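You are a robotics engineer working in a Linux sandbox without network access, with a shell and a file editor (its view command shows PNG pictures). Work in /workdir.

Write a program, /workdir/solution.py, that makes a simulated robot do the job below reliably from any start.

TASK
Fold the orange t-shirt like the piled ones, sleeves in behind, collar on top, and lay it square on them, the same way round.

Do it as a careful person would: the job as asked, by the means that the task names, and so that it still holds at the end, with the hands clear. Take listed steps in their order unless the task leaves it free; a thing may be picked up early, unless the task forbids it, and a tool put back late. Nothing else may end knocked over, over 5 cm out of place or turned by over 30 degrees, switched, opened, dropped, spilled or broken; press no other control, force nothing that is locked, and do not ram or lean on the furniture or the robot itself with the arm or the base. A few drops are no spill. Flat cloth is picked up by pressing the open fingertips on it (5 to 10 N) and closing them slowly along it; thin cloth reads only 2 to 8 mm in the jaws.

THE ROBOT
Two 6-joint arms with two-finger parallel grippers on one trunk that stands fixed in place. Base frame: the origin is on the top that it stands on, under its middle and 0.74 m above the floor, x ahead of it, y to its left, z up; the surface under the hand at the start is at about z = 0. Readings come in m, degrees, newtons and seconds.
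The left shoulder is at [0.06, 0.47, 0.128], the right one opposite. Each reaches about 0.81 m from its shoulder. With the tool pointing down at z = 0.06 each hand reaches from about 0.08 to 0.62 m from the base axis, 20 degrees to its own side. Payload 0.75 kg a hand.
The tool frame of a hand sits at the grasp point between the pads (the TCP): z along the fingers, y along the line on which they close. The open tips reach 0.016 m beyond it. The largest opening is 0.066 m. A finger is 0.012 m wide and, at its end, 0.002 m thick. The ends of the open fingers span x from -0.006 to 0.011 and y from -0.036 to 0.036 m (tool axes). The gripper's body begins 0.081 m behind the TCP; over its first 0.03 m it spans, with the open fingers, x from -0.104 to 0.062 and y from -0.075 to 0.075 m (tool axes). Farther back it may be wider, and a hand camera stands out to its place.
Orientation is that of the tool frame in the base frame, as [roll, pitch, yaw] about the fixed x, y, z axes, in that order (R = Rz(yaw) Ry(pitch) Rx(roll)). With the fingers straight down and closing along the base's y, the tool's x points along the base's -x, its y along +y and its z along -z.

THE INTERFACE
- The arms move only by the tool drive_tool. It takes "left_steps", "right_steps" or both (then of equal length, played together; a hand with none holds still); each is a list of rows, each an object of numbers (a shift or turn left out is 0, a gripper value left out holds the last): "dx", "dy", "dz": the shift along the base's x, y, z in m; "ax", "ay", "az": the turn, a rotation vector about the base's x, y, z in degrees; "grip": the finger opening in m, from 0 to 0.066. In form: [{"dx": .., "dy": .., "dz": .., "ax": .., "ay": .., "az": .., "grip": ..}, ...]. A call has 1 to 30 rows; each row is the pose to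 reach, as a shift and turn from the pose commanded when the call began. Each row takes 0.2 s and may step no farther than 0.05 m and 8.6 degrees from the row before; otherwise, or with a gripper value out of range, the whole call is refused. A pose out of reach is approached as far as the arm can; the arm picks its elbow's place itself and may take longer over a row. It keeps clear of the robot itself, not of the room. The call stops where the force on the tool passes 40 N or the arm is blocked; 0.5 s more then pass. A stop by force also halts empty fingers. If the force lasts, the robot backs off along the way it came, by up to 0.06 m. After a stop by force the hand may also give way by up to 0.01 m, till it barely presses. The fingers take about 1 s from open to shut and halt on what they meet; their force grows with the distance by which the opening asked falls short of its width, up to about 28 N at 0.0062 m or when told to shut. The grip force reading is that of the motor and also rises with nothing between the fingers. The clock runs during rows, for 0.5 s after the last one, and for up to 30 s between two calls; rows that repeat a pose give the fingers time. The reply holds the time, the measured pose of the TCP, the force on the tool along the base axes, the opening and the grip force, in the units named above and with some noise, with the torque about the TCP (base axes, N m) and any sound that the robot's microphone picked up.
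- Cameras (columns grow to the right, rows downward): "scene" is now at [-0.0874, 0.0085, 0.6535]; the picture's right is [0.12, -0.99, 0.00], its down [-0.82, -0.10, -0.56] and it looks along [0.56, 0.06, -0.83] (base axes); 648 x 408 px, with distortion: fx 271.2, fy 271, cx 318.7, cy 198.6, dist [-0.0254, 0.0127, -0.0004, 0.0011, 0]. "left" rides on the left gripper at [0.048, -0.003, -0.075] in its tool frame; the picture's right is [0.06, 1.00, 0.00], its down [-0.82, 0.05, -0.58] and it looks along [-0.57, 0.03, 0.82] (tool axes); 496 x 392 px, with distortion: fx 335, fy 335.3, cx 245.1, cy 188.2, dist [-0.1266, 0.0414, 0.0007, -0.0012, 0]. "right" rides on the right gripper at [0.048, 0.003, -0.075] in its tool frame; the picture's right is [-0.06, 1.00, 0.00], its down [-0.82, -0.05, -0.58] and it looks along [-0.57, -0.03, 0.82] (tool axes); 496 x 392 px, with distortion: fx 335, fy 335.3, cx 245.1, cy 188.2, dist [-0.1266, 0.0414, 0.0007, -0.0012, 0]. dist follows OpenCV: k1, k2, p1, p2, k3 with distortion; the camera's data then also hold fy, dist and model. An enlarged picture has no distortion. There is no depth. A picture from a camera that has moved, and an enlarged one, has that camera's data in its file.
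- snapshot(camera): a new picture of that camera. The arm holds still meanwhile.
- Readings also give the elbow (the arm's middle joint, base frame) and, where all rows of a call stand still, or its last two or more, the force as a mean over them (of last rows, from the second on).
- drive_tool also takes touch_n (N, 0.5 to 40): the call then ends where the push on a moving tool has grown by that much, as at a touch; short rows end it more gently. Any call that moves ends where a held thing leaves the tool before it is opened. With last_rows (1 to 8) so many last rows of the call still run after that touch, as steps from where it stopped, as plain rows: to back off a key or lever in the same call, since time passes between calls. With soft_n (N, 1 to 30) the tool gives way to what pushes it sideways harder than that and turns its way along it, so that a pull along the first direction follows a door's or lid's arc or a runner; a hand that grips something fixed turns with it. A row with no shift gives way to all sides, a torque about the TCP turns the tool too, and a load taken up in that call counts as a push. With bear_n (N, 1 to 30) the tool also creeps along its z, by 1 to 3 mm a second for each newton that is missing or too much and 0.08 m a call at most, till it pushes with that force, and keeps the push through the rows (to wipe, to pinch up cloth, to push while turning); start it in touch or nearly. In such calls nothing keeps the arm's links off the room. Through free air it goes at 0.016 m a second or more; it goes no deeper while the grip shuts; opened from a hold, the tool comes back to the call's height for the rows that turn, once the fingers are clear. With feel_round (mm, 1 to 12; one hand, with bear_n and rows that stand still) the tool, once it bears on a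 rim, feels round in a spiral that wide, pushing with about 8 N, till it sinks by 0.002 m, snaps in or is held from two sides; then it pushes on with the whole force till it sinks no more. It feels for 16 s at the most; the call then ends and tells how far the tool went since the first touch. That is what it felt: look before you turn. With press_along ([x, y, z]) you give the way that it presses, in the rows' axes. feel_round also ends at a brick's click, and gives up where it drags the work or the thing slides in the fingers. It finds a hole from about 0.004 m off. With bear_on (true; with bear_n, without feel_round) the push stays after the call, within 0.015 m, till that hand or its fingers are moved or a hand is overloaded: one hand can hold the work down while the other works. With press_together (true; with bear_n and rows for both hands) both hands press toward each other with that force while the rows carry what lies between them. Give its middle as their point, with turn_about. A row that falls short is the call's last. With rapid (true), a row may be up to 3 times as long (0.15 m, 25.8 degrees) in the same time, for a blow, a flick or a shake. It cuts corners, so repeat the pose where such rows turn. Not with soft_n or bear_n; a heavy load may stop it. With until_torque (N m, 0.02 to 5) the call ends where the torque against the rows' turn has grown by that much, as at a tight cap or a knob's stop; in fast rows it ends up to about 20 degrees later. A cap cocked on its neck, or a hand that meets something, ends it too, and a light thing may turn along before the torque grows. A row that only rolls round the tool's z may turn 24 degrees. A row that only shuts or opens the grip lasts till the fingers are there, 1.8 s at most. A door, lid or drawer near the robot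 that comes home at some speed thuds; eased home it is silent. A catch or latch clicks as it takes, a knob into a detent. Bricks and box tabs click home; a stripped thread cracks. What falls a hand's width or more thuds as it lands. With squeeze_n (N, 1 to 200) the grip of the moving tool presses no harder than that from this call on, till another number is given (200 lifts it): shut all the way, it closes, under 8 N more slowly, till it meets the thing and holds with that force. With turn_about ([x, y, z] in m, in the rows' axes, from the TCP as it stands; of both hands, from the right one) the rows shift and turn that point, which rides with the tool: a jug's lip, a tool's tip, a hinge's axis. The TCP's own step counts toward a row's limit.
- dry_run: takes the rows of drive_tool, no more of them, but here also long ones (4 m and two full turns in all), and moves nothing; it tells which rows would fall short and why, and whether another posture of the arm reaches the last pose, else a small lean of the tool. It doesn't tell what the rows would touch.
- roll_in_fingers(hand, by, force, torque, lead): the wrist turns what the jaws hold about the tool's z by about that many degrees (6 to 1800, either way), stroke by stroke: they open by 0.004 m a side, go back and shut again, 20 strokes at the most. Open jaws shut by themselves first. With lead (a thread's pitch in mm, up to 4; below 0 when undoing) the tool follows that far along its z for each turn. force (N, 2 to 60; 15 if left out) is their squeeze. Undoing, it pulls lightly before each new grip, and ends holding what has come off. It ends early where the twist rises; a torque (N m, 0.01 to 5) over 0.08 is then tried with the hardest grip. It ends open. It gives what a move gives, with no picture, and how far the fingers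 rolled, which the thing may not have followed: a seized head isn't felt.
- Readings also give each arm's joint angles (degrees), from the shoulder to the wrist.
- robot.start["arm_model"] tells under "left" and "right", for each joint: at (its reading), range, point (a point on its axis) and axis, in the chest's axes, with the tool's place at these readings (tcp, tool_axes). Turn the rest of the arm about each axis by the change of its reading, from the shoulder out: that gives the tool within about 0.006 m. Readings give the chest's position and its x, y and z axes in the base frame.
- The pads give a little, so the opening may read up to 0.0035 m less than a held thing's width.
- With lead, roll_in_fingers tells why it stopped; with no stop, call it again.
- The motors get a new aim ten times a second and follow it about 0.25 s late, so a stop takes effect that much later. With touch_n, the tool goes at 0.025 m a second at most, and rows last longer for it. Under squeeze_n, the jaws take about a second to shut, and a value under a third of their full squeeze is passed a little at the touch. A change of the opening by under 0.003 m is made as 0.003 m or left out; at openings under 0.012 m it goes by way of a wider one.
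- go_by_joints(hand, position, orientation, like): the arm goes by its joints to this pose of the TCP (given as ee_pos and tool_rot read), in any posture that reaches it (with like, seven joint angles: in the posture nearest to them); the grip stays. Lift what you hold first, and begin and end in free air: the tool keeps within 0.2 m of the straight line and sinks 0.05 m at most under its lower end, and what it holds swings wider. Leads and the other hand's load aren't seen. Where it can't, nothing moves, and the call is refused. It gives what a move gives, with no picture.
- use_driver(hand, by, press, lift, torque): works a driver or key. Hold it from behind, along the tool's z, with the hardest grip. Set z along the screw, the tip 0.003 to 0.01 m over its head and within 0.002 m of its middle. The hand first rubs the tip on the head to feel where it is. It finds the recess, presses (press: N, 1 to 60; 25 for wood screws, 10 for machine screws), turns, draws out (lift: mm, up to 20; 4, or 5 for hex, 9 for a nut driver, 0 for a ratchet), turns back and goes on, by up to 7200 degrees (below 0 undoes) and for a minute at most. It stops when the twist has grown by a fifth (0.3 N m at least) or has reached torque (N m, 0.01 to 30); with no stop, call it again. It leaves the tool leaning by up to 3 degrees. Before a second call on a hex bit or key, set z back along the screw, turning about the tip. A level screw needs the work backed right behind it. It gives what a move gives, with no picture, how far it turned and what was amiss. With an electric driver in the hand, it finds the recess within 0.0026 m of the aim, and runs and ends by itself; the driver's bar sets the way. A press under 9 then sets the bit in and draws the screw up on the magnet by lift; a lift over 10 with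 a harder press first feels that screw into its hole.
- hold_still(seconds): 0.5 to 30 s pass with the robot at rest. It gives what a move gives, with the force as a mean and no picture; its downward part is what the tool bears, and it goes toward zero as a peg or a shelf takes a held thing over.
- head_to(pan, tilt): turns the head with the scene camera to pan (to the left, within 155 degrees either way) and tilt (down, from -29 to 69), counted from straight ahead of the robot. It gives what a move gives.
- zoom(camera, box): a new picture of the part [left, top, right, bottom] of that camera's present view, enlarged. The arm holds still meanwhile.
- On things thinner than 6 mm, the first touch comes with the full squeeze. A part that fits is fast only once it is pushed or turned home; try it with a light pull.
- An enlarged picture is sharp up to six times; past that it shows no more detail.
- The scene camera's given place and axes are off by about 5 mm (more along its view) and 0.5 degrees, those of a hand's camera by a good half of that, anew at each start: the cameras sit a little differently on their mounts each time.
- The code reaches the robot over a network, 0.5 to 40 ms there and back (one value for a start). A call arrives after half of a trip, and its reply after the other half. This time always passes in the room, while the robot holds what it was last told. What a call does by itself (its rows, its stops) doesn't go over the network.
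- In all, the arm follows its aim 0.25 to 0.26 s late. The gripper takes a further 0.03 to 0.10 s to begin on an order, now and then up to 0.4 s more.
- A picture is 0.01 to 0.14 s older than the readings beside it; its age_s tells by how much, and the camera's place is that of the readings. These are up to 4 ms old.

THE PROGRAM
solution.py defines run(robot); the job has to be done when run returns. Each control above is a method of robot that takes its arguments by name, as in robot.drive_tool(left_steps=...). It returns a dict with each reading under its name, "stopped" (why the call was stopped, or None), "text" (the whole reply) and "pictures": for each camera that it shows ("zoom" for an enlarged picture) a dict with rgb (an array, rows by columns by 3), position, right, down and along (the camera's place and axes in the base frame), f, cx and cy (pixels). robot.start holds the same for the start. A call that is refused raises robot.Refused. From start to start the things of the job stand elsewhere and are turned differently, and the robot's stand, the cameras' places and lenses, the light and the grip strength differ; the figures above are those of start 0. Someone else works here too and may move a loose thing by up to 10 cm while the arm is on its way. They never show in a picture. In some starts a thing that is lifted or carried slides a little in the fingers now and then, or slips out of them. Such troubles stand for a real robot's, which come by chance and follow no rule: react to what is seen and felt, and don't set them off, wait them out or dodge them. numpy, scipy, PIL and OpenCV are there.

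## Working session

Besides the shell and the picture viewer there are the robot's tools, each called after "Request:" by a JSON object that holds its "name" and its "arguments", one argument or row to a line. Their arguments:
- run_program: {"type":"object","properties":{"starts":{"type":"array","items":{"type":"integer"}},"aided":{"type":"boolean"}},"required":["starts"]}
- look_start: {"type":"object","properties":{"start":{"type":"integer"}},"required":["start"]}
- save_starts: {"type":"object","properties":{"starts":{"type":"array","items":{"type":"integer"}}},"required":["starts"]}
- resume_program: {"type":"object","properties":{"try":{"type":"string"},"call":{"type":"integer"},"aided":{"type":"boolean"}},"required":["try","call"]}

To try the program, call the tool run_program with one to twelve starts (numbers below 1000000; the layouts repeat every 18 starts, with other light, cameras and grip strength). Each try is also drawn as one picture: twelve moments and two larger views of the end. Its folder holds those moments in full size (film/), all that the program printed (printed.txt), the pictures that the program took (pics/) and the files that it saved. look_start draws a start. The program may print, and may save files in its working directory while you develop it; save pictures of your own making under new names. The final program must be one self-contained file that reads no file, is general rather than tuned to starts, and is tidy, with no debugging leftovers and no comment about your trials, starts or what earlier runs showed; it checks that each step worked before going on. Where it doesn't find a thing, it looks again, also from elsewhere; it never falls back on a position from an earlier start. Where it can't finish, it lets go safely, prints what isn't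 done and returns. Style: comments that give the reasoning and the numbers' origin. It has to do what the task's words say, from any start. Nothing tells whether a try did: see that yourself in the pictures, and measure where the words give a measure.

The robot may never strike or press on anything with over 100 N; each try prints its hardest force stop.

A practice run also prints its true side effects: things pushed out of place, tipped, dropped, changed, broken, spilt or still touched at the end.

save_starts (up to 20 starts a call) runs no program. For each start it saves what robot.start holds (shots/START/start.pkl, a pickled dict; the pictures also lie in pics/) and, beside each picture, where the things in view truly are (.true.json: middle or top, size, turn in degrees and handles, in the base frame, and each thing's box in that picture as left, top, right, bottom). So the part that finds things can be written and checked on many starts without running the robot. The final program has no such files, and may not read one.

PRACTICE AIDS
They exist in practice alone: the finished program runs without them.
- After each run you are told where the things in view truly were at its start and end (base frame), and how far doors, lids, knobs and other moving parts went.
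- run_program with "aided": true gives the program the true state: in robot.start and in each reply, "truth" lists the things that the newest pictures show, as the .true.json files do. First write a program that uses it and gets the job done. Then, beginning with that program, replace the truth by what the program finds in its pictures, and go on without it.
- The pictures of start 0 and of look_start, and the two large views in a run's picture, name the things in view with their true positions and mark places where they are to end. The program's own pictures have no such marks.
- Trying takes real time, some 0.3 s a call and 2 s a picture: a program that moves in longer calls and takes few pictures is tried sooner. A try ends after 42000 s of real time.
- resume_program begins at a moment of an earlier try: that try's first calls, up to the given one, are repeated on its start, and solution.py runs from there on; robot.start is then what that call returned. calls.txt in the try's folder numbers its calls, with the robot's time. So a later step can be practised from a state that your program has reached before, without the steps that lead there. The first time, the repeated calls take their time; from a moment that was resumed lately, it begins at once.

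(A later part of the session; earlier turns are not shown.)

View /workdir/view/g.png

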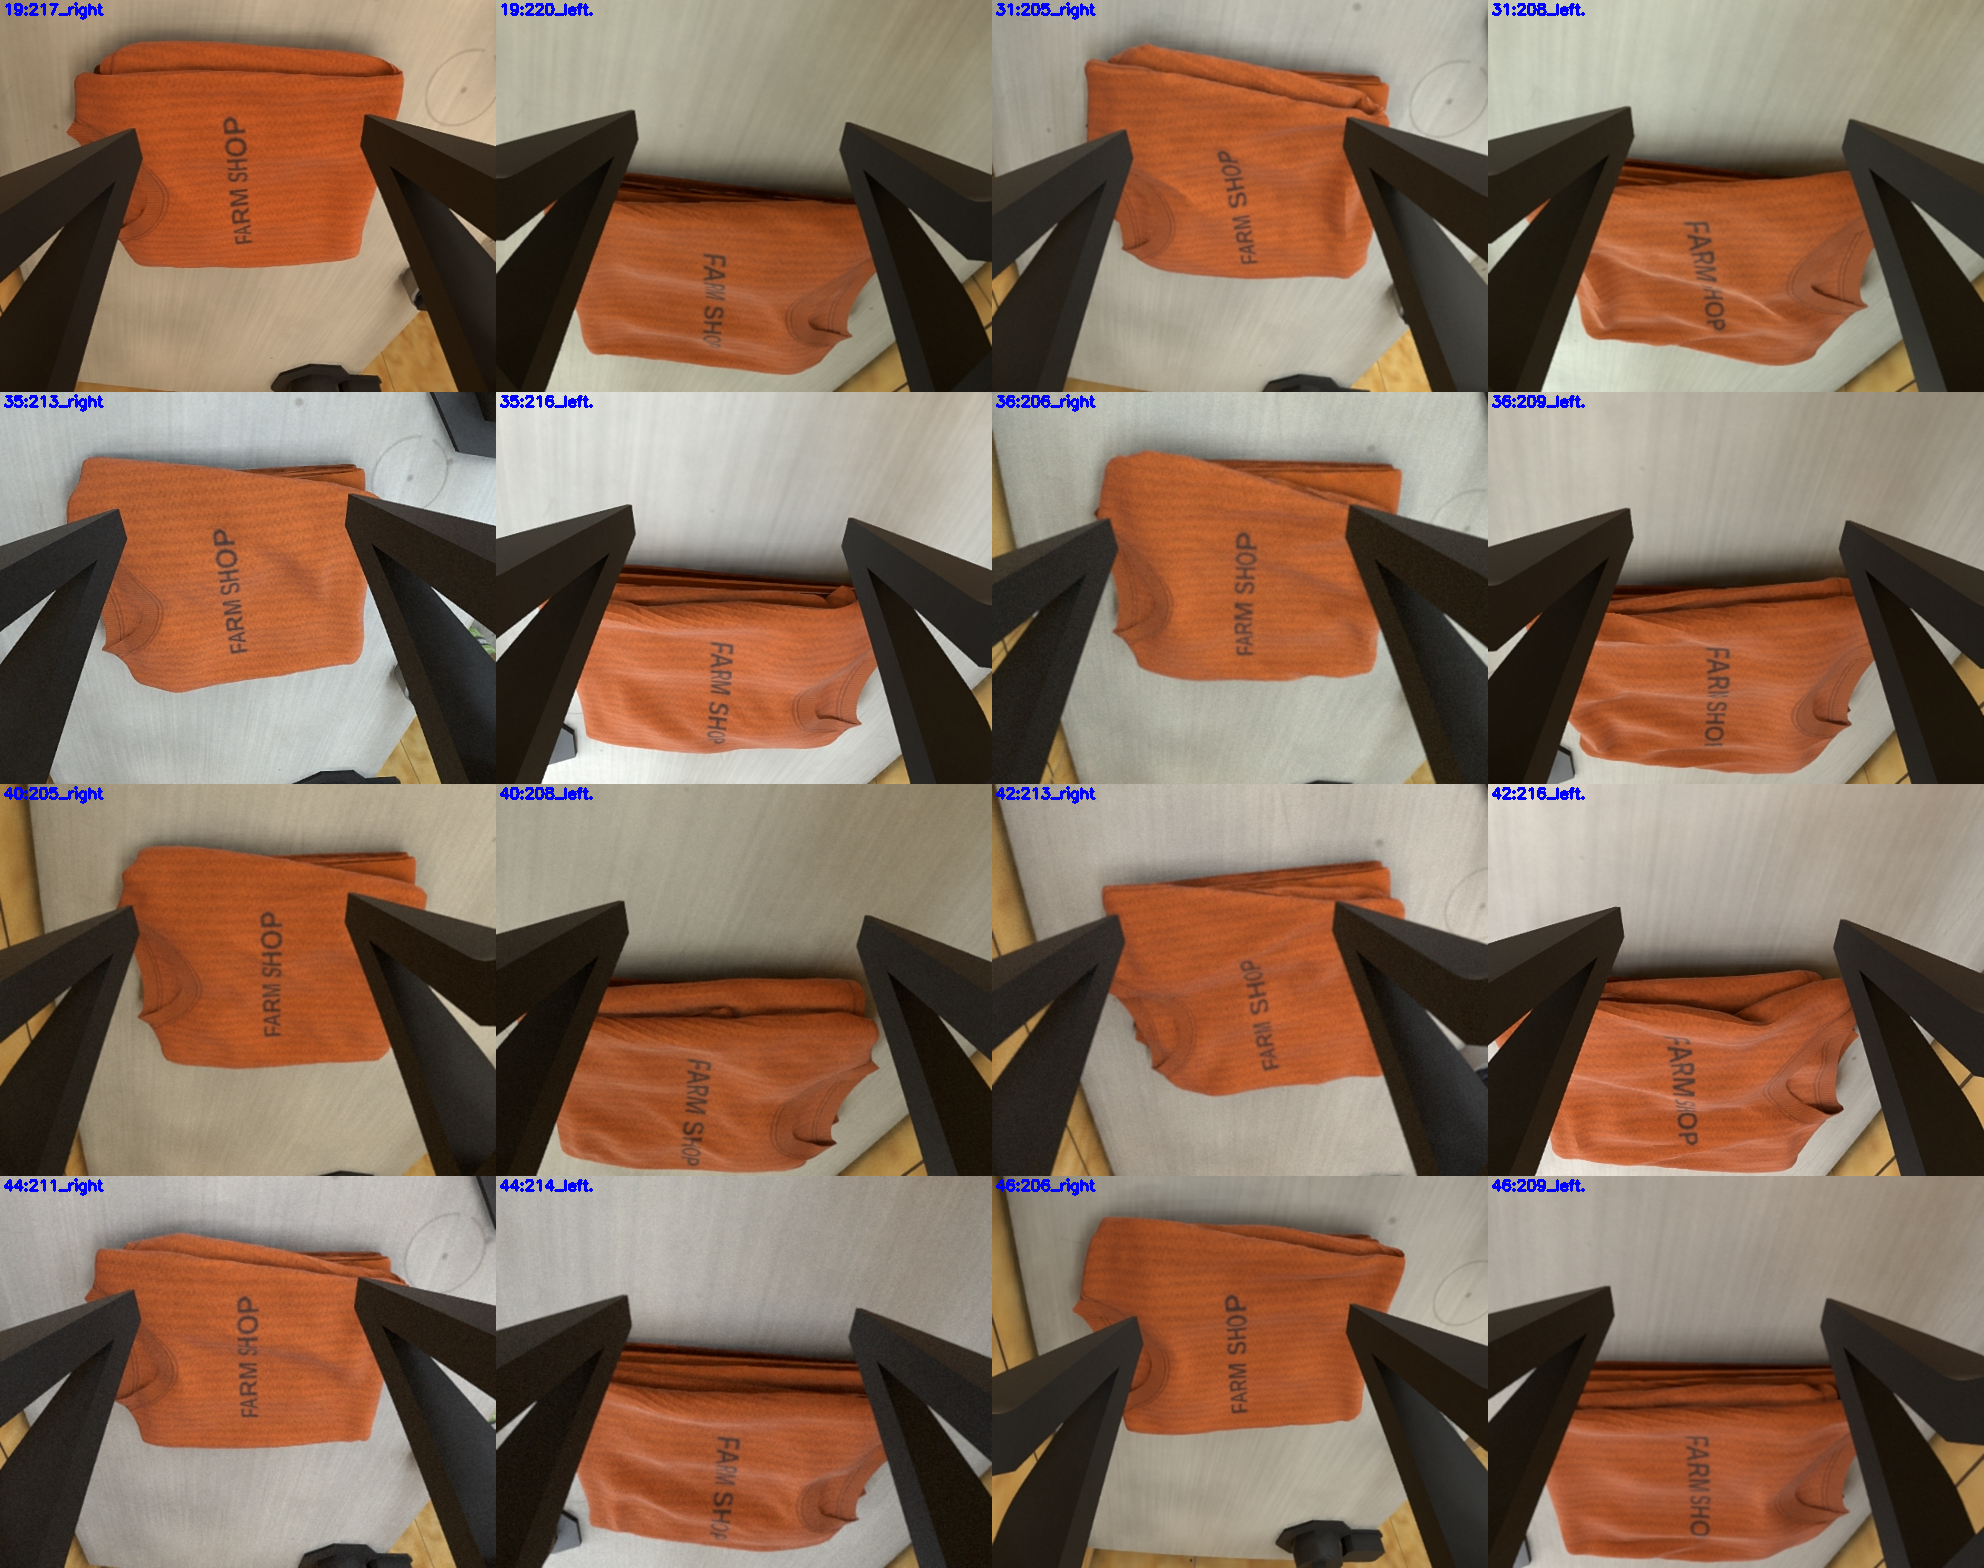

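```bash
cd /workdir; for n in 003 004 005 006 007 008 009 010 011 012 013 014 015 016; do c=$(ls -d runs/${n}_* 2>/dev/null| wc -l); d=$(ls -d runs/${n}_* 2>/dev/null| head -1); echo $n $c $(grep -E "t=[0-9.]+ \(" $d/log.txt 2>/dev/null | tail -1 | cut -c1-50); done; ls runs/015_start35; grep -n "" runs/015_start35/calls.txt | sed -n '150,200p' | cut -c1-150; grep -nE "^ *1[5-9][0-9] |Shape|^pile" runs/015_start35/log.txt | tail -60 | cut -c1-130
```

```text
003 1
004 1
005 5
006 6 up t=38.6 (1038s) L [251 496 298] Fz -1.1 w
007 8 104 transfer.park t=133.4 (3006s) R [ 240
008 9 20 push_test t=27.3 (105s) R [ 391 -
009 9 25 shove.park t=46.1 (447s) R [ 244 -
010 12 42 sleeve.grasp t=64.4 (2414s) L [126 1
011 6 27 _run_code t=22.9 (80s) L [290 265
012 12 48 first_side.park t=65.0 (1863s) L [248 5
013 12 67 drag.park t=101.2 (688s) R [ 242
014 12 238 shove.park t=303.5 (6702s) R [ 244
015 12 256 shove.park t=347.4 (7087s) R [ 243
016 12 254 shove.park t=338.3 (7405s) R [ 245
calls.txt
film
film.png
log.txt
pics
printed.txt
solution.py
150:150 179.3 s snapshot
151:151 180.9 s drive_tool
152:152 182.5 s drive_tool
153:153 186.6 s drive_tool
154:154 187.9 s drive_tool
155:155 191.3 s drive_tool
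156:156 192.5 s head_to
157:157 192.5 s snapshot
158:158 193.8 s head_to
159:159 193.8 s snapshot
160:160 195.3 s head_to
161:161 195.3 s snapshot
162:162 200.2 s drive_tool
163:163 200.2 s snapshot
164:164 200.3 s snapshot
165:165 200.4 s snapshot
166:166 201.5 s drive_tool
167:167 201.6 s snapshot
168:168 201.6 s snapshot
169:169 202.8 s drive_tool
170:170 203.8 s drive_tool
171:171 205.1 s drive_tool
172:172 206.5 s drive_tool
173:173 206.5 s snapshot
174:174 206.6 s snapshot
175:175 209.7 s drive_tool
176:176 210.9 s head_to
177:177 210.9 s snapshot
178:178 216.8 s drive_tool
179:179 216.8 s snapshot
180:180 221.6 s drive_tool
181:181 221.6 s snapshot
182:182 221.6 s snapshot
183:183 223.0 s drive_tool
184:184 223.0 s snapshot
185:185 223.1 s snapshot
186:186 224.0 s drive_tool
187:187 225.0 s drive_tool
188:188 225.9 s drive_tool
189:189 229.6 s drive_tool
190:190 230.7 s head_to
191:191 230.8 s snapshot
192:192 230.8 s zoom
193:193 233.9 s drive_tool
194:194 234.0 s snapshot
195:195 237.3 s drive_tool
196:196 240.1 s drive_tool
197:197 240.1 s snapshot
198:198 242.8 s drive_tool
199:199 243.9 s head_to
200:200 244.0 s snapshot
66:Shape Frame([0.35  0.006], -1.9) length 0.684 widths 0.356 0.357 collar->low 0.115 ->high 0.241 notch 0.017 area 0.250
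70:Shape Frame([0.35  0.006], -2.0) length 0.684 widths 0.356 0.357 collar->low 0.115 ->high 0.241 notch 0.017 area 0.250
113:Shape Frame([0.303 0.003], 1.5) length 0.681 widths 0.260 0.254 collar->low 0.122 ->high 0.138 notch 0.018 area 0.172
123:Shape Frame([0.33  0.282], -2.9) length 0.656 widths 0.259 0.248 collar->low 0.106 ->high 0.153 notch 0.013 area 0.167
126:Shape Frame([0.33  0.282], -2.9) length 0.656 widths 0.259 0.249 collar->low 0.102 ->high 0.157 notch 0.013 area 0.167
161:Shape Frame([ 0.299 -0.021], 2.8) length 0.346 widths 0.254 0.278 collar->low 0.124 ->high 0.131 notch 0.019 area 0.089
171:Shape Frame([0.315 0.252], 14.0) length 0.343 widths 0.257 0.280 collar->low 0.125 ->high 0.132 notch 0.018 area 0.088
174:pile Frame([ 0.349 -0.622], -18.2) 0.92 top Frame([ 0.337 -0.609], -18.2) [([0.344, -0.62], -18.0), ([0.355, -0.623], -21.0)]
184:pile Frame([ 0.395 -0.418], -9.7) 0.92 top Frame([ 0.383 -0.409], -9.9) [([0.39, -0.417], -10.0), ([0.404, -0.428], -12.0)]
187:150   [scene]
188:151 move_pile.shove        t=180.9 (5020s) R [ 387 -602   27] Fz 0.6 w 66.1/0 
189:152 shove.bear             t=182.5 (5023s) R [ 387 -602   19] Fz 6.7 w 65.4/0 
190:153 move_pile.shove        t=186.6 (5041s) R [ 443 -314   21] Fz 4.4 w 65.7/0 
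191:154 move_pile.shove        t=187.9 (5045s) R [ 444 -331  138] Fz -1.0 w 66.1/0 
192:155 shove.park             t=191.3 (5052s) R [ 245 -559  309] Fz -2.0 w 66.1/0 
193:157   [scene]
194:pile Frame([ 0.377 -0.171], 11.0) 1.0 top Frame([ 0.367 -0.167], 10.6) []
195:159   [scene]
196:pile Frame([ 0.377 -0.171], 10.9) 1.0 top Frame([ 0.367 -0.167], 10.6) []
197:161   [scene]
198:Shape Frame([0.315 0.252], 14.0) length 0.343 widths 0.257 0.280 collar->low 0.125 ->high 0.132 notch 0.018 area 0.088
200:162 grasp.aim              t=200.2 (5078s) L [482 112 147] Fz -0.7 w 66.1/0 | R [154  30 142] Fz -0.7 w 66.1/0 
201:163   [scene]
202:164   [left]
204:165   [right]
206:166 grasp.aim              t=201.5 (5086s) L [462 122  58] Fz -0.9 w 66.1/0 | R [187  76  53] Fz 0.2 w 66.1/0 
207:167   [left]
209:168   [right]
211:169 place.grasp            t=202.8 (5134s) L [442 128  39] Fz -1.2 w 50.2/0 | R [229  88  50] Fz 0.8 w 50.2/0 
212:170 place.grasp            t=203.8 (5190s) L [442 127  26] Fz 0.4 w 50.2/0 | R [228  92  32] Fz 12.3 w 50.9/2 
213:171 grasp.bear             t=205.1 (5253s) L [443 126  21] Fz 4.3 w 49.8/0 | R [228  92  32] Fz 8.2 w 50.2/1 
214:172 place.grasp            t=206.5 (5327s) L [444 126  25] Fz 8.5 w 7.2/20 | R [229  93  31] Fz 7.1 w 5.3/20 
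215:173   [left]
216:174   [right]
217:175 place.carry            t=209.7 (5513s) L [422 239 382] Fz -2.1 w 6.8/20 | R [225 174 356] Fz -1.4 w 4.9/20 
218:177   [scene]
219:pile Frame([ 0.377 -0.171], 11.0) 1.0 top Frame([ 0.367 -0.167], 10.4) []
220:178 place.carry            t=216.8 (5775s) L [496 -28 383] Fz -2.3 w 6.8/20 | R [ 536 -241  413] Fz -3.8 w 4.6/19 
221:179   [scene]
222:180 place.carry            t=221.6 (5919s) L [222 -79 127] Fz -0.4 w 6.5/20 | R [ 258 -302  120] Fz 0.9 w 4.6/20 
223:181   [left]
224:182   [right]
226:183 place.carry            t=223.0 (5967s) L [202 -87  75] Fz 2.8 w 6.5/20 | R [ 240 -303   77] Fz 3.4 w 4.9/20 
227:184   [left]
228:185   [right]
229:186 place.release          t=224.0 (6000s) L [196 -87  72] Fz 0.8 w 19.8/0 | R [ 238 -305   74] Fz -0.3 w 20.1/0 
230:187 place.release          t=225.0 (6025s) L [160 -90  74] Fz -0.2 w 19.4/0 | R [ 204 -311   79] Fz -0.2 w 19.8/0 
231:188 place.release          t=225.9 (6053s) L [160 -92 119] Fz -1.0 w 34.6/0 | R [ 203 -314  132] Fz -1.1 w 35.0/0 
232:189 release.park           t=229.6 (6065s) L [240 556 319] Fz -2.0 w 34.6/0 | R [ 241 -556  304] Fz -1.2 w 35.0/0 
233:191   [scene]
236:192   [zoom]
237:193 placed.placed          t=233.9 (6075s) R [ 384 -370  315] Fz -0.5 w 65.7/0 
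238:194   [right]
239:195 placed.park            t=237.3 (6082s) R [ 243 -559  303] Fz 0.7 w 65.7/0 
240:196 placed.placed          t=240.1 (6087s) L [316 102 211] Fz -1.6 w 65.4/0 
241:197   [left]
242:198 placed.park            t=242.8 (6093s) L [241 556 302] Fz -1.1 w 65.4/0 
244:pile Frame([ 0.377 -0.168], 12.1) 0.95 top Frame([ 0.365 -0.172], 9.8) []
255:pile Frame([ 0.409 -0.415], -1.7) 0.88 top Frame([ 0.388 -0.406], -2.1) [([0.399, -0.413], -2.0), ([0.417, -0.413], -3.0)]
265:pile Frame([ 0.345 -0.631], -25.6) 0.86 top Frame([ 0.339 -0.619], -25.3) [([0.35, -0.633], -25.0), ([0.363, -0.629], -25.0)]
```

```bash
cd /workdir; python dev/after.py 016 33,41 3 0.001 0.1 0.68 -0.05 0.45 0,1,2; cp view/t.png view/t1.png; python dev/after.py 015 30,33,38 3 0.001 0.1 0.68 -0.05 0.45 0,1,2; python -c "
import cv2,numpy as np
a=cv2.imread('/workdir/view/t1.png'); b=cv2.imread('/workdir/view/t.png'); print(a.shape,b.shape)
cv2.imwrite('/workdir/view/t.png',cv2.resize(np.vstack([a[:580],b]),None,fx=0.8,fy=0.8,interpolation=cv2.INTER_AREA))"
```

```text
(1162, 1500, 3) (1162, 1500, 3)
```

View /workdir/view/t.png

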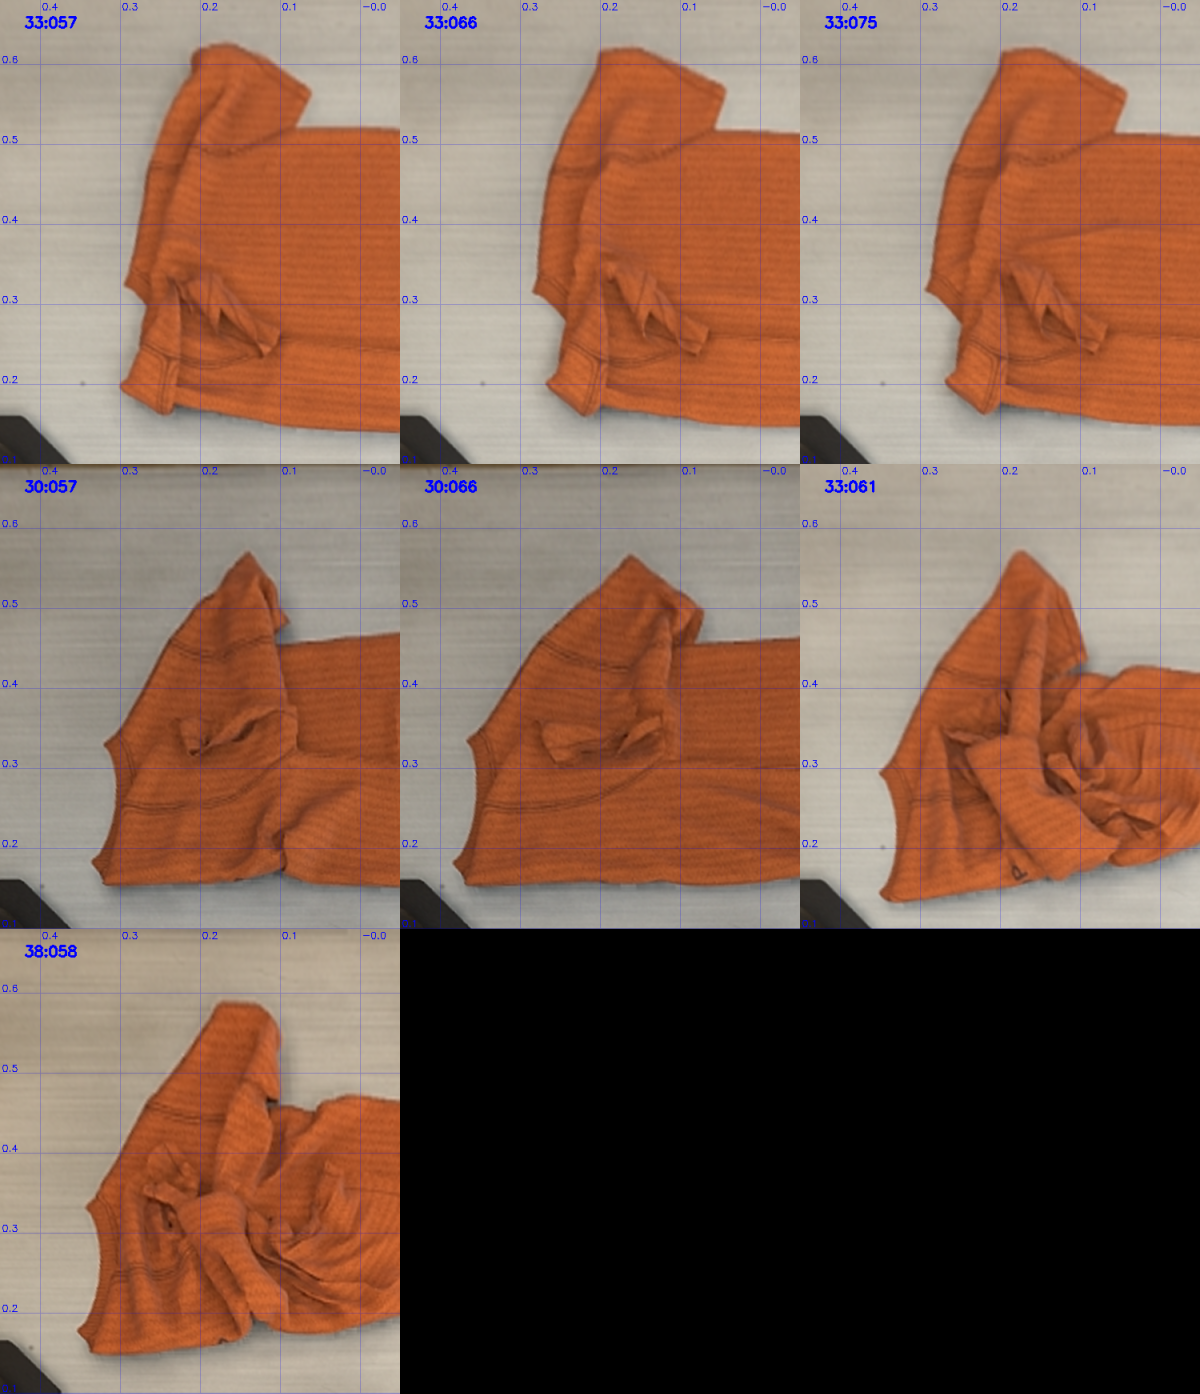

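```bash
cd /workdir; sed -n 1,75p runs/016_start45/log.txt | cut -c1-150; for s in 29 30 31 32 33 34 38 39 41 42 43; do grep -E "far left|aim left" runs/016_start$s/log.txt | head -2 | tr '\n' ' '; echo; done
```

```text
{'s': 0.172, 'end_tilt': 28, 'stretch': 0.005}
  1 park                   t=2.8 (7s) L [239 558 304] Fz -2.1 w 66.0/0 | R [ 240 -558  301] Fz -1.9 w 66.0/0 
  3   [scene]
pile Frame([ 0.405 -0.574], 9.3) 0.99 top Frame([ 0.4   -0.565], 10.1) [([0.395, -0.56], 10.0), ([0.411, -0.557], 8.0)]
  5   [scene]
loose Frame([ 0.41  -0.142], 0.4) 1.0
  6 make_room.slide        t=9.2 (26s) L [440 244  69] Fz -0.1 w 12.3/0 | R [ 442 -128   70] Fz 0.0 w 11.9/0 
  7   [scene]
  8 make_room.slide        t=10.3 (38s) L [449 236  30] Fz 1.2 w 12.3/0 | R [ 449 -122   32] Fz 1.2 w 11.9/0 
  9 slide.bear             t=12.1 (156s) L [450 236  21] Fz 5.8 w 12.1/0 | R [ 449 -122   22] Fz 5.1 w 11.7/0 
 10 make_room.slide        t=14.2 (365s) L [462 356  21] Fz 5.1 w 12.1/0 | R [349  19  21] Fz 4.6 w 11.7/0 
 11 slide.park             t=18.0 (456s) L [244 567 301] Fz -1.9 w 12.3/0 | R [ 234 -552  301] Fz -2.2 w 11.9/0 
 13   [scene]
loose Frame([0.309 0.008], -16.9) 0.9797752808988764
 15   [scene]
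loose Frame([0.309 0.003], -16.6) 1.0
 16 grasp.aim              t=23.9 (475s) L [315 -41 122] Fz 0.1 w 66.0/0 
 17   [scene]
 18   [left]
  far left 0.045 0.003
 19 grasp.aim              t=25.2 (481s) L [ 344 -131   54] Fz 0.3 w 66.0/0 
 20   [left]
  aim left near 0.006 tilt -3.4 along 0.009
 21 first_side.grasp       t=26.4 (486s) L [ 345 -175   42] Fz 1.0 w 34.1/0 
 22 first_side.grasp       t=27.3 (512s) L [ 348 -176   28] Fz 8.9 w 34.1/0 
 23 grasp.bear             t=28.7 (583s) L [ 348 -177   28] Fz 8.6 w 34.1/0 
 24 first_side.grasp       t=29.8 (649s) L [ 335 -181   25] Fz 6.8 w 0.0/20 
 25   [left]
  MISSED ['left']
 26 first_side.grasp       t=30.6 (687s) L [ 344 -175   36] Fz -0.5 w 0.0/20 
 27 grasp.aim              t=31.9 (758s) L [317 -58 133] Fz -0.6 w 66.0/0 
 28   [left]
  far left 0.022 -0.003
 29 grasp.aim              t=33.1 (762s) L [ 340 -116   61] Fz 1.1 w 66.0/0 
 30   [left]
  aim left near 0.004 tilt -2.3 along 0.025
 31 first_side.grasp       t=34.5 (768s) L [ 349 -179   39] Fz 0.0 w 40.0/0 
 32 first_side.grasp       t=35.4 (797s) L [ 350 -183   28] Fz 5.9 w 40.0/0 
 33 grasp.bear             t=36.8 (802s) L [ 350 -184   28] Fz 8.8 w 40.0/0 
 34 first_side.grasp       t=37.9 (853s) L [ 338 -188   26] Fz 7.0 w 0.0/20 
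 35   [left]
  MISSED ['left']
 36 first_side.grasp       t=38.6 (887s) L [ 348 -179   30] Fz -1.1 w 0.0/20 
 37 grasp.aim              t=40.0 (955s) L [323 -64 133] Fz -0.4 w 66.0/0 
 38   [left]
  far left 0.005 -0.007
 39 grasp.aim              t=41.2 (960s) L [ 344 -108   62] Fz -0.7 w 66.0/0 
 40   [left]
  aim left near 0.004 tilt -2.3 along 0.024
 41 first_side.grasp       t=42.6 (980s) L [ 349 -170   38] Fz 1.5 w 40.0/0 
 42 first_side.grasp       t=43.5 (1021s) L [ 352 -174   26] Fz 7.4 w 40.3/0 
 43 grasp.bear             t=44.8 (1089s) L [ 352 -175   26] Fz 6.8 w 40.0/1 
 44 first_side.grasp       t=46.2 (1160s) L [ 341 -180   25] Fz 6.1 w 0.0/20 
 45   [left]
  MISSED ['left']
 46 first_side.grasp       t=46.9 (1213s) L [ 348 -170   29] Fz -1.7 w 0.0/20 
 47 grasp.aim              t=48.3 (1272s) L [320 -68 144] Fz -0.1 w 66.0/0 
 48   [left]
  far left 0.021 0.003
 49 grasp.aim              t=49.5 (1277s) L [ 336 -115   60] Fz -0.1 w 66.0/0 
 50   [left]
  aim left near 0.003 tilt -1.7 along 0.027
 51 first_side.grasp       t=51.0 (1282s) L [ 350 -184   44] Fz -0.6 w 44.0/0 
 52 first_side.grasp       t=51.9 (1303s) L [ 350 -185   29] Fz 10.7 w 44.0/0 
 53 grasp.bear             t=53.2 (1312s) L [ 350 -185   29] Fz 7.4 w 43.8/0 
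 54 first_side.grasp       t=54.6 (1351s) L [ 337 -189   26] Fz 6.0 w 0.0/20 
 55   [left]
  MISSED ['left']
 56 first_side.grasp       t=55.3 (1379s) L [ 349 -181   41] Fz 0.1 w 0.0/20 
AGAIN first_side the fingers do not get hold of the cloth
 57 let_go.release         t=56.5 (1382s) L [ 348 -180   41] Fz -1.2 w 35.0/0 | R [ 234 -553  303] Fz -1.3 w 34.8/0 
 58 let_go.release         t=57.4 (1384s) L [ 334 -152  100] Fz -0.6 w 35.0/0 | R [ 233 -552  369] Fz -2.3 w 34.8/0 
 59 release.park           t=61.5 (1394s) L [241 556 322] Fz -2.8 w 35.0/0 | R [ 241 -560  304] Fz 1.2 w 34.8/0 
 61   [scene]
loose Frame([0.309 0.004], -16.7) 0.9932584269662922
  far left 0.046 0.003   aim left near -0.0 tilt 0.0 along 0.015 
  far left 0.009 -0.005   aim left near 0.002 tilt -1.1 along 0.029 
  far left 0.017 -0.002   aim left near 0.003 tilt -1.7 along 0.018 
  far left 0.074 -0.001   aim left near -0.003 tilt 1.7 along 0.015 
  far left -0.007 -0.014   aim left near 0.003 tilt -1.7 along 0.024 
  far left 0.032 0.003   aim left near -0.009 tilt 5.2 along 0.031 
  far left 0.026 0.001   aim left near 0.004 tilt -2.3 along 0.024 
  far left 0.028 0.001   aim left near -0.0 tilt 0.0 along 0.031 
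  far left 0.048 0.001   aim left near 0.001 tilt -0.6 along 0.019 
  far left 0.048 0.002   aim left near -0.004 tilt 2.3 along 0.024 
  far left 0.019 -0.004   aim left near -0.001 tilt 0.6 along 0.019 
```

```bash
cd /workdir; python dev/ph.py 016 45,32,42,33 380 'grasp.aim|first_side.grasp' left - 0,1,2,3,4 1
```

```text
(no output)
```

View /workdir/view/g.png

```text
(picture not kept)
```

```bash
cd /workdir; cat > dev/shift.py <<'E'
import sys,glob,re,numpy as np,collections
# shift of the hand while the jaws close, along the direction off the cloth, against the width read
OUT={('first_side','L'):-167,('first_side','R'):-114,('second_side','L'):52,('second_side','R'):-4,('halve','L'):-94,('halve','R'):-94,('place','L'):-77,('place','R'):-77}
res=collections.defaultdict(list)
for no in sys.argv[1:]:
  for r in sorted(glob.glob(f'/workdir/runs/{no}_*')):
    prev={}
    for l in open(r+'/log.txt'):
        m=re.match(r'\s*\d+ (\S+)\s+t=',l)
        if not m: continue
        for h,p,fz,w in re.findall(r'([LR]) \[(.*?)\] Fz (\S+) w ([\d.]+)',l):
            p=np.array([int(v) for v in p.split()]); w=float(w); step=m[1].split('.')[0]
            if m[1].endswith('.grasp') and h in prev and prev[h][1]>25 and w<20 and (step,h) in OUT and not(no=='016' and step=='place'):
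                a=np.radians(OUT[step,h]); d=(p-prev[h][0])[:2]@[np.cos(a),np.sin(a)]
                res[step,h].append((round(d/prev[h][1]*2,2),w,r.split('/')[-1].replace('_start',':')))
            prev[h]=(p,w)
for k,v in res.items():
    v.sort(); print(k,len(v)); print('  ok  ',' '.join(f'{a:.2f}' for a,w,_ in v if w>=0.8)); print('  miss',' '.join(f'{a:.2f}({n})' for a,w,n in v if w<0.8))
    print('  widths',np.round(np.percentile([w for a,w,_ in v if w>=0.8],[0,10,50,90,100]),1))
E
python dev/shift.py 014 015 016
```

```text
('first_side', 'R') 35
  ok   -0.18 -0.16 -0.13 -0.11 -0.11 -0.11 -0.11 -0.11 -0.09 -0.09 -0.07 -0.07 -0.06 -0.05 -0.05 -0.05 -0.04 -0.03 -0.03 -0.03 -0.03 0.00 0.00 0.00 0.00 0.00 0.00 0.00 0.00 0.02 0.02 0.02 0.04
  miss -0.11(016:41) -0.05(016:32)
  widths [2.  2.2 2.3 2.8 6.2]
('second_side', 'L') 29
  ok   -0.62 -0.59 -0.55 -0.55 -0.54 -0.51 -0.48 -0.48 -0.48 -0.47 -0.46 -0.45 -0.44 -0.44 -0.44 -0.37 -0.37 -0.34 -0.33 -0.33 -0.30 -0.29 -0.25 -0.25 -0.23 -0.23 -0.22 -0.13 0.02
  miss 
  widths [1.7 2.2 2.6 3.5 5.1]
('second_side', 'R') 32
  ok   -0.21 -0.16 -0.11 -0.11 -0.11 -0.11 -0.11 -0.10 -0.10 -0.10 -0.09 -0.06 -0.06 -0.06 -0.06 -0.06 -0.06 -0.06 -0.06 -0.06 -0.05 -0.05 -0.05 -0.01 -0.01 -0.01 -0.01 -0.00 -0.00
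  miss -0.05(014:21) -0.05(014:31) -0.01(015:35)
  widths [1.9 1.9 2.2 2.7 4.1]
('halve', 'L') 29
  ok   -0.10 -0.06 -0.05 -0.05 -0.05 -0.05 -0.05 -0.05 -0.05 -0.01 -0.01 -0.01 0.00 -0.00 0.00 0.00 -0.00 -0.00 0.00 -0.00 0.04 0.05 0.05 0.05 0.05 0.05 0.09 0.10 0.10
  miss 
  widths [2.  2.8 3.2 3.8 5.3]
('halve', 'R') 29
  ok   -0.21 -0.19 -0.15 -0.15 -0.10 -0.10 -0.10 -0.10 -0.10 -0.10 -0.10 -0.10 -0.06 -0.06 -0.05 -0.05 -0.05 -0.05 -0.05 -0.05 -0.05 -0.05 -0.05 -0.00 -0.00 0.00 0.00 0.00 0.01
  miss 
  widths [2.8 3.  3.4 3.8 4.2]
('place', 'L') 18
  ok   -0.04 -0.04 -0.02 -0.02 -0.02 -0.01 0.00 0.01 0.01 0.01 0.01 0.01 0.02 0.02 0.03 0.04 0.04 0.05
  miss 
  widths [5.6 6.1 7.2 8.7 9. ]
('place', 'R') 18
  ok   -0.19 -0.17 -0.17 -0.14 -0.13 -0.13 -0.13 -0.13 -0.11 -0.09 -0.08 -0.08 -0.08 -0.08 -0.07 -0.04 -0.03 0.00
  miss 
  widths [4.8 5.2 7.2 8.1 8.6]
('first_side', 'L') 34
  ok   -0.68 -0.63 -0.58 -0.56 -0.54 -0.50 -0.50 -0.50 -0.48 -0.48 -0.46 -0.46 -0.44 -0.43 -0.42 -0.38 -0.38 -0.37 -0.37 -0.32 -0.31 -0.29 -0.26 -0.07
  miss 0.02(016:45) 0.57(016:45) 0.59(016:45) 0.62(016:45) 0.62(016:45) 0.63(016:45) 0.70(016:45) 0.74(016:45) 0.75(016:45) 0.80(016:45)
  widths [1.7 1.9 2.3 3.6 3.8]
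```

```bash
cd /workdir; python - <<'E'
import glob,re,cv2,numpy as np
rows=[]
for r in sorted(glob.glob('/workdir/runs/016_*')):
    fs=[f for f in sorted(glob.glob(r+'/pics/*.png')) if not f.split('/')[-1].startswith('000')]; k=-1; last=''; sel=None
    for l in open(r+'/log.txt'):
        m=re.match(r'\s*\d+ (\S+)\s+t=',l)
        if m: last=m[1]
        m=re.match(r'\s*\d+   \[(\w+)\]',l)
        if m:
            k+=1
            if last=='first_side.grasp' and m[1]=='left': sel=fs[k]
    im=cv2.imread(sel)[:300,20:480]; im=np.clip(255*(im/255.)**0.65,0,255).astype(np.uint8); cv2.putText(im,r[-2:],(3,20),0,0.7,(255,0,0),2); rows.append(im)
cv2.imwrite('/workdir/view/g.png',np.vstack([np.hstack(rows[i:i+4]) for i in range(0,12,4)]))
E
```

```text
(no output)
```

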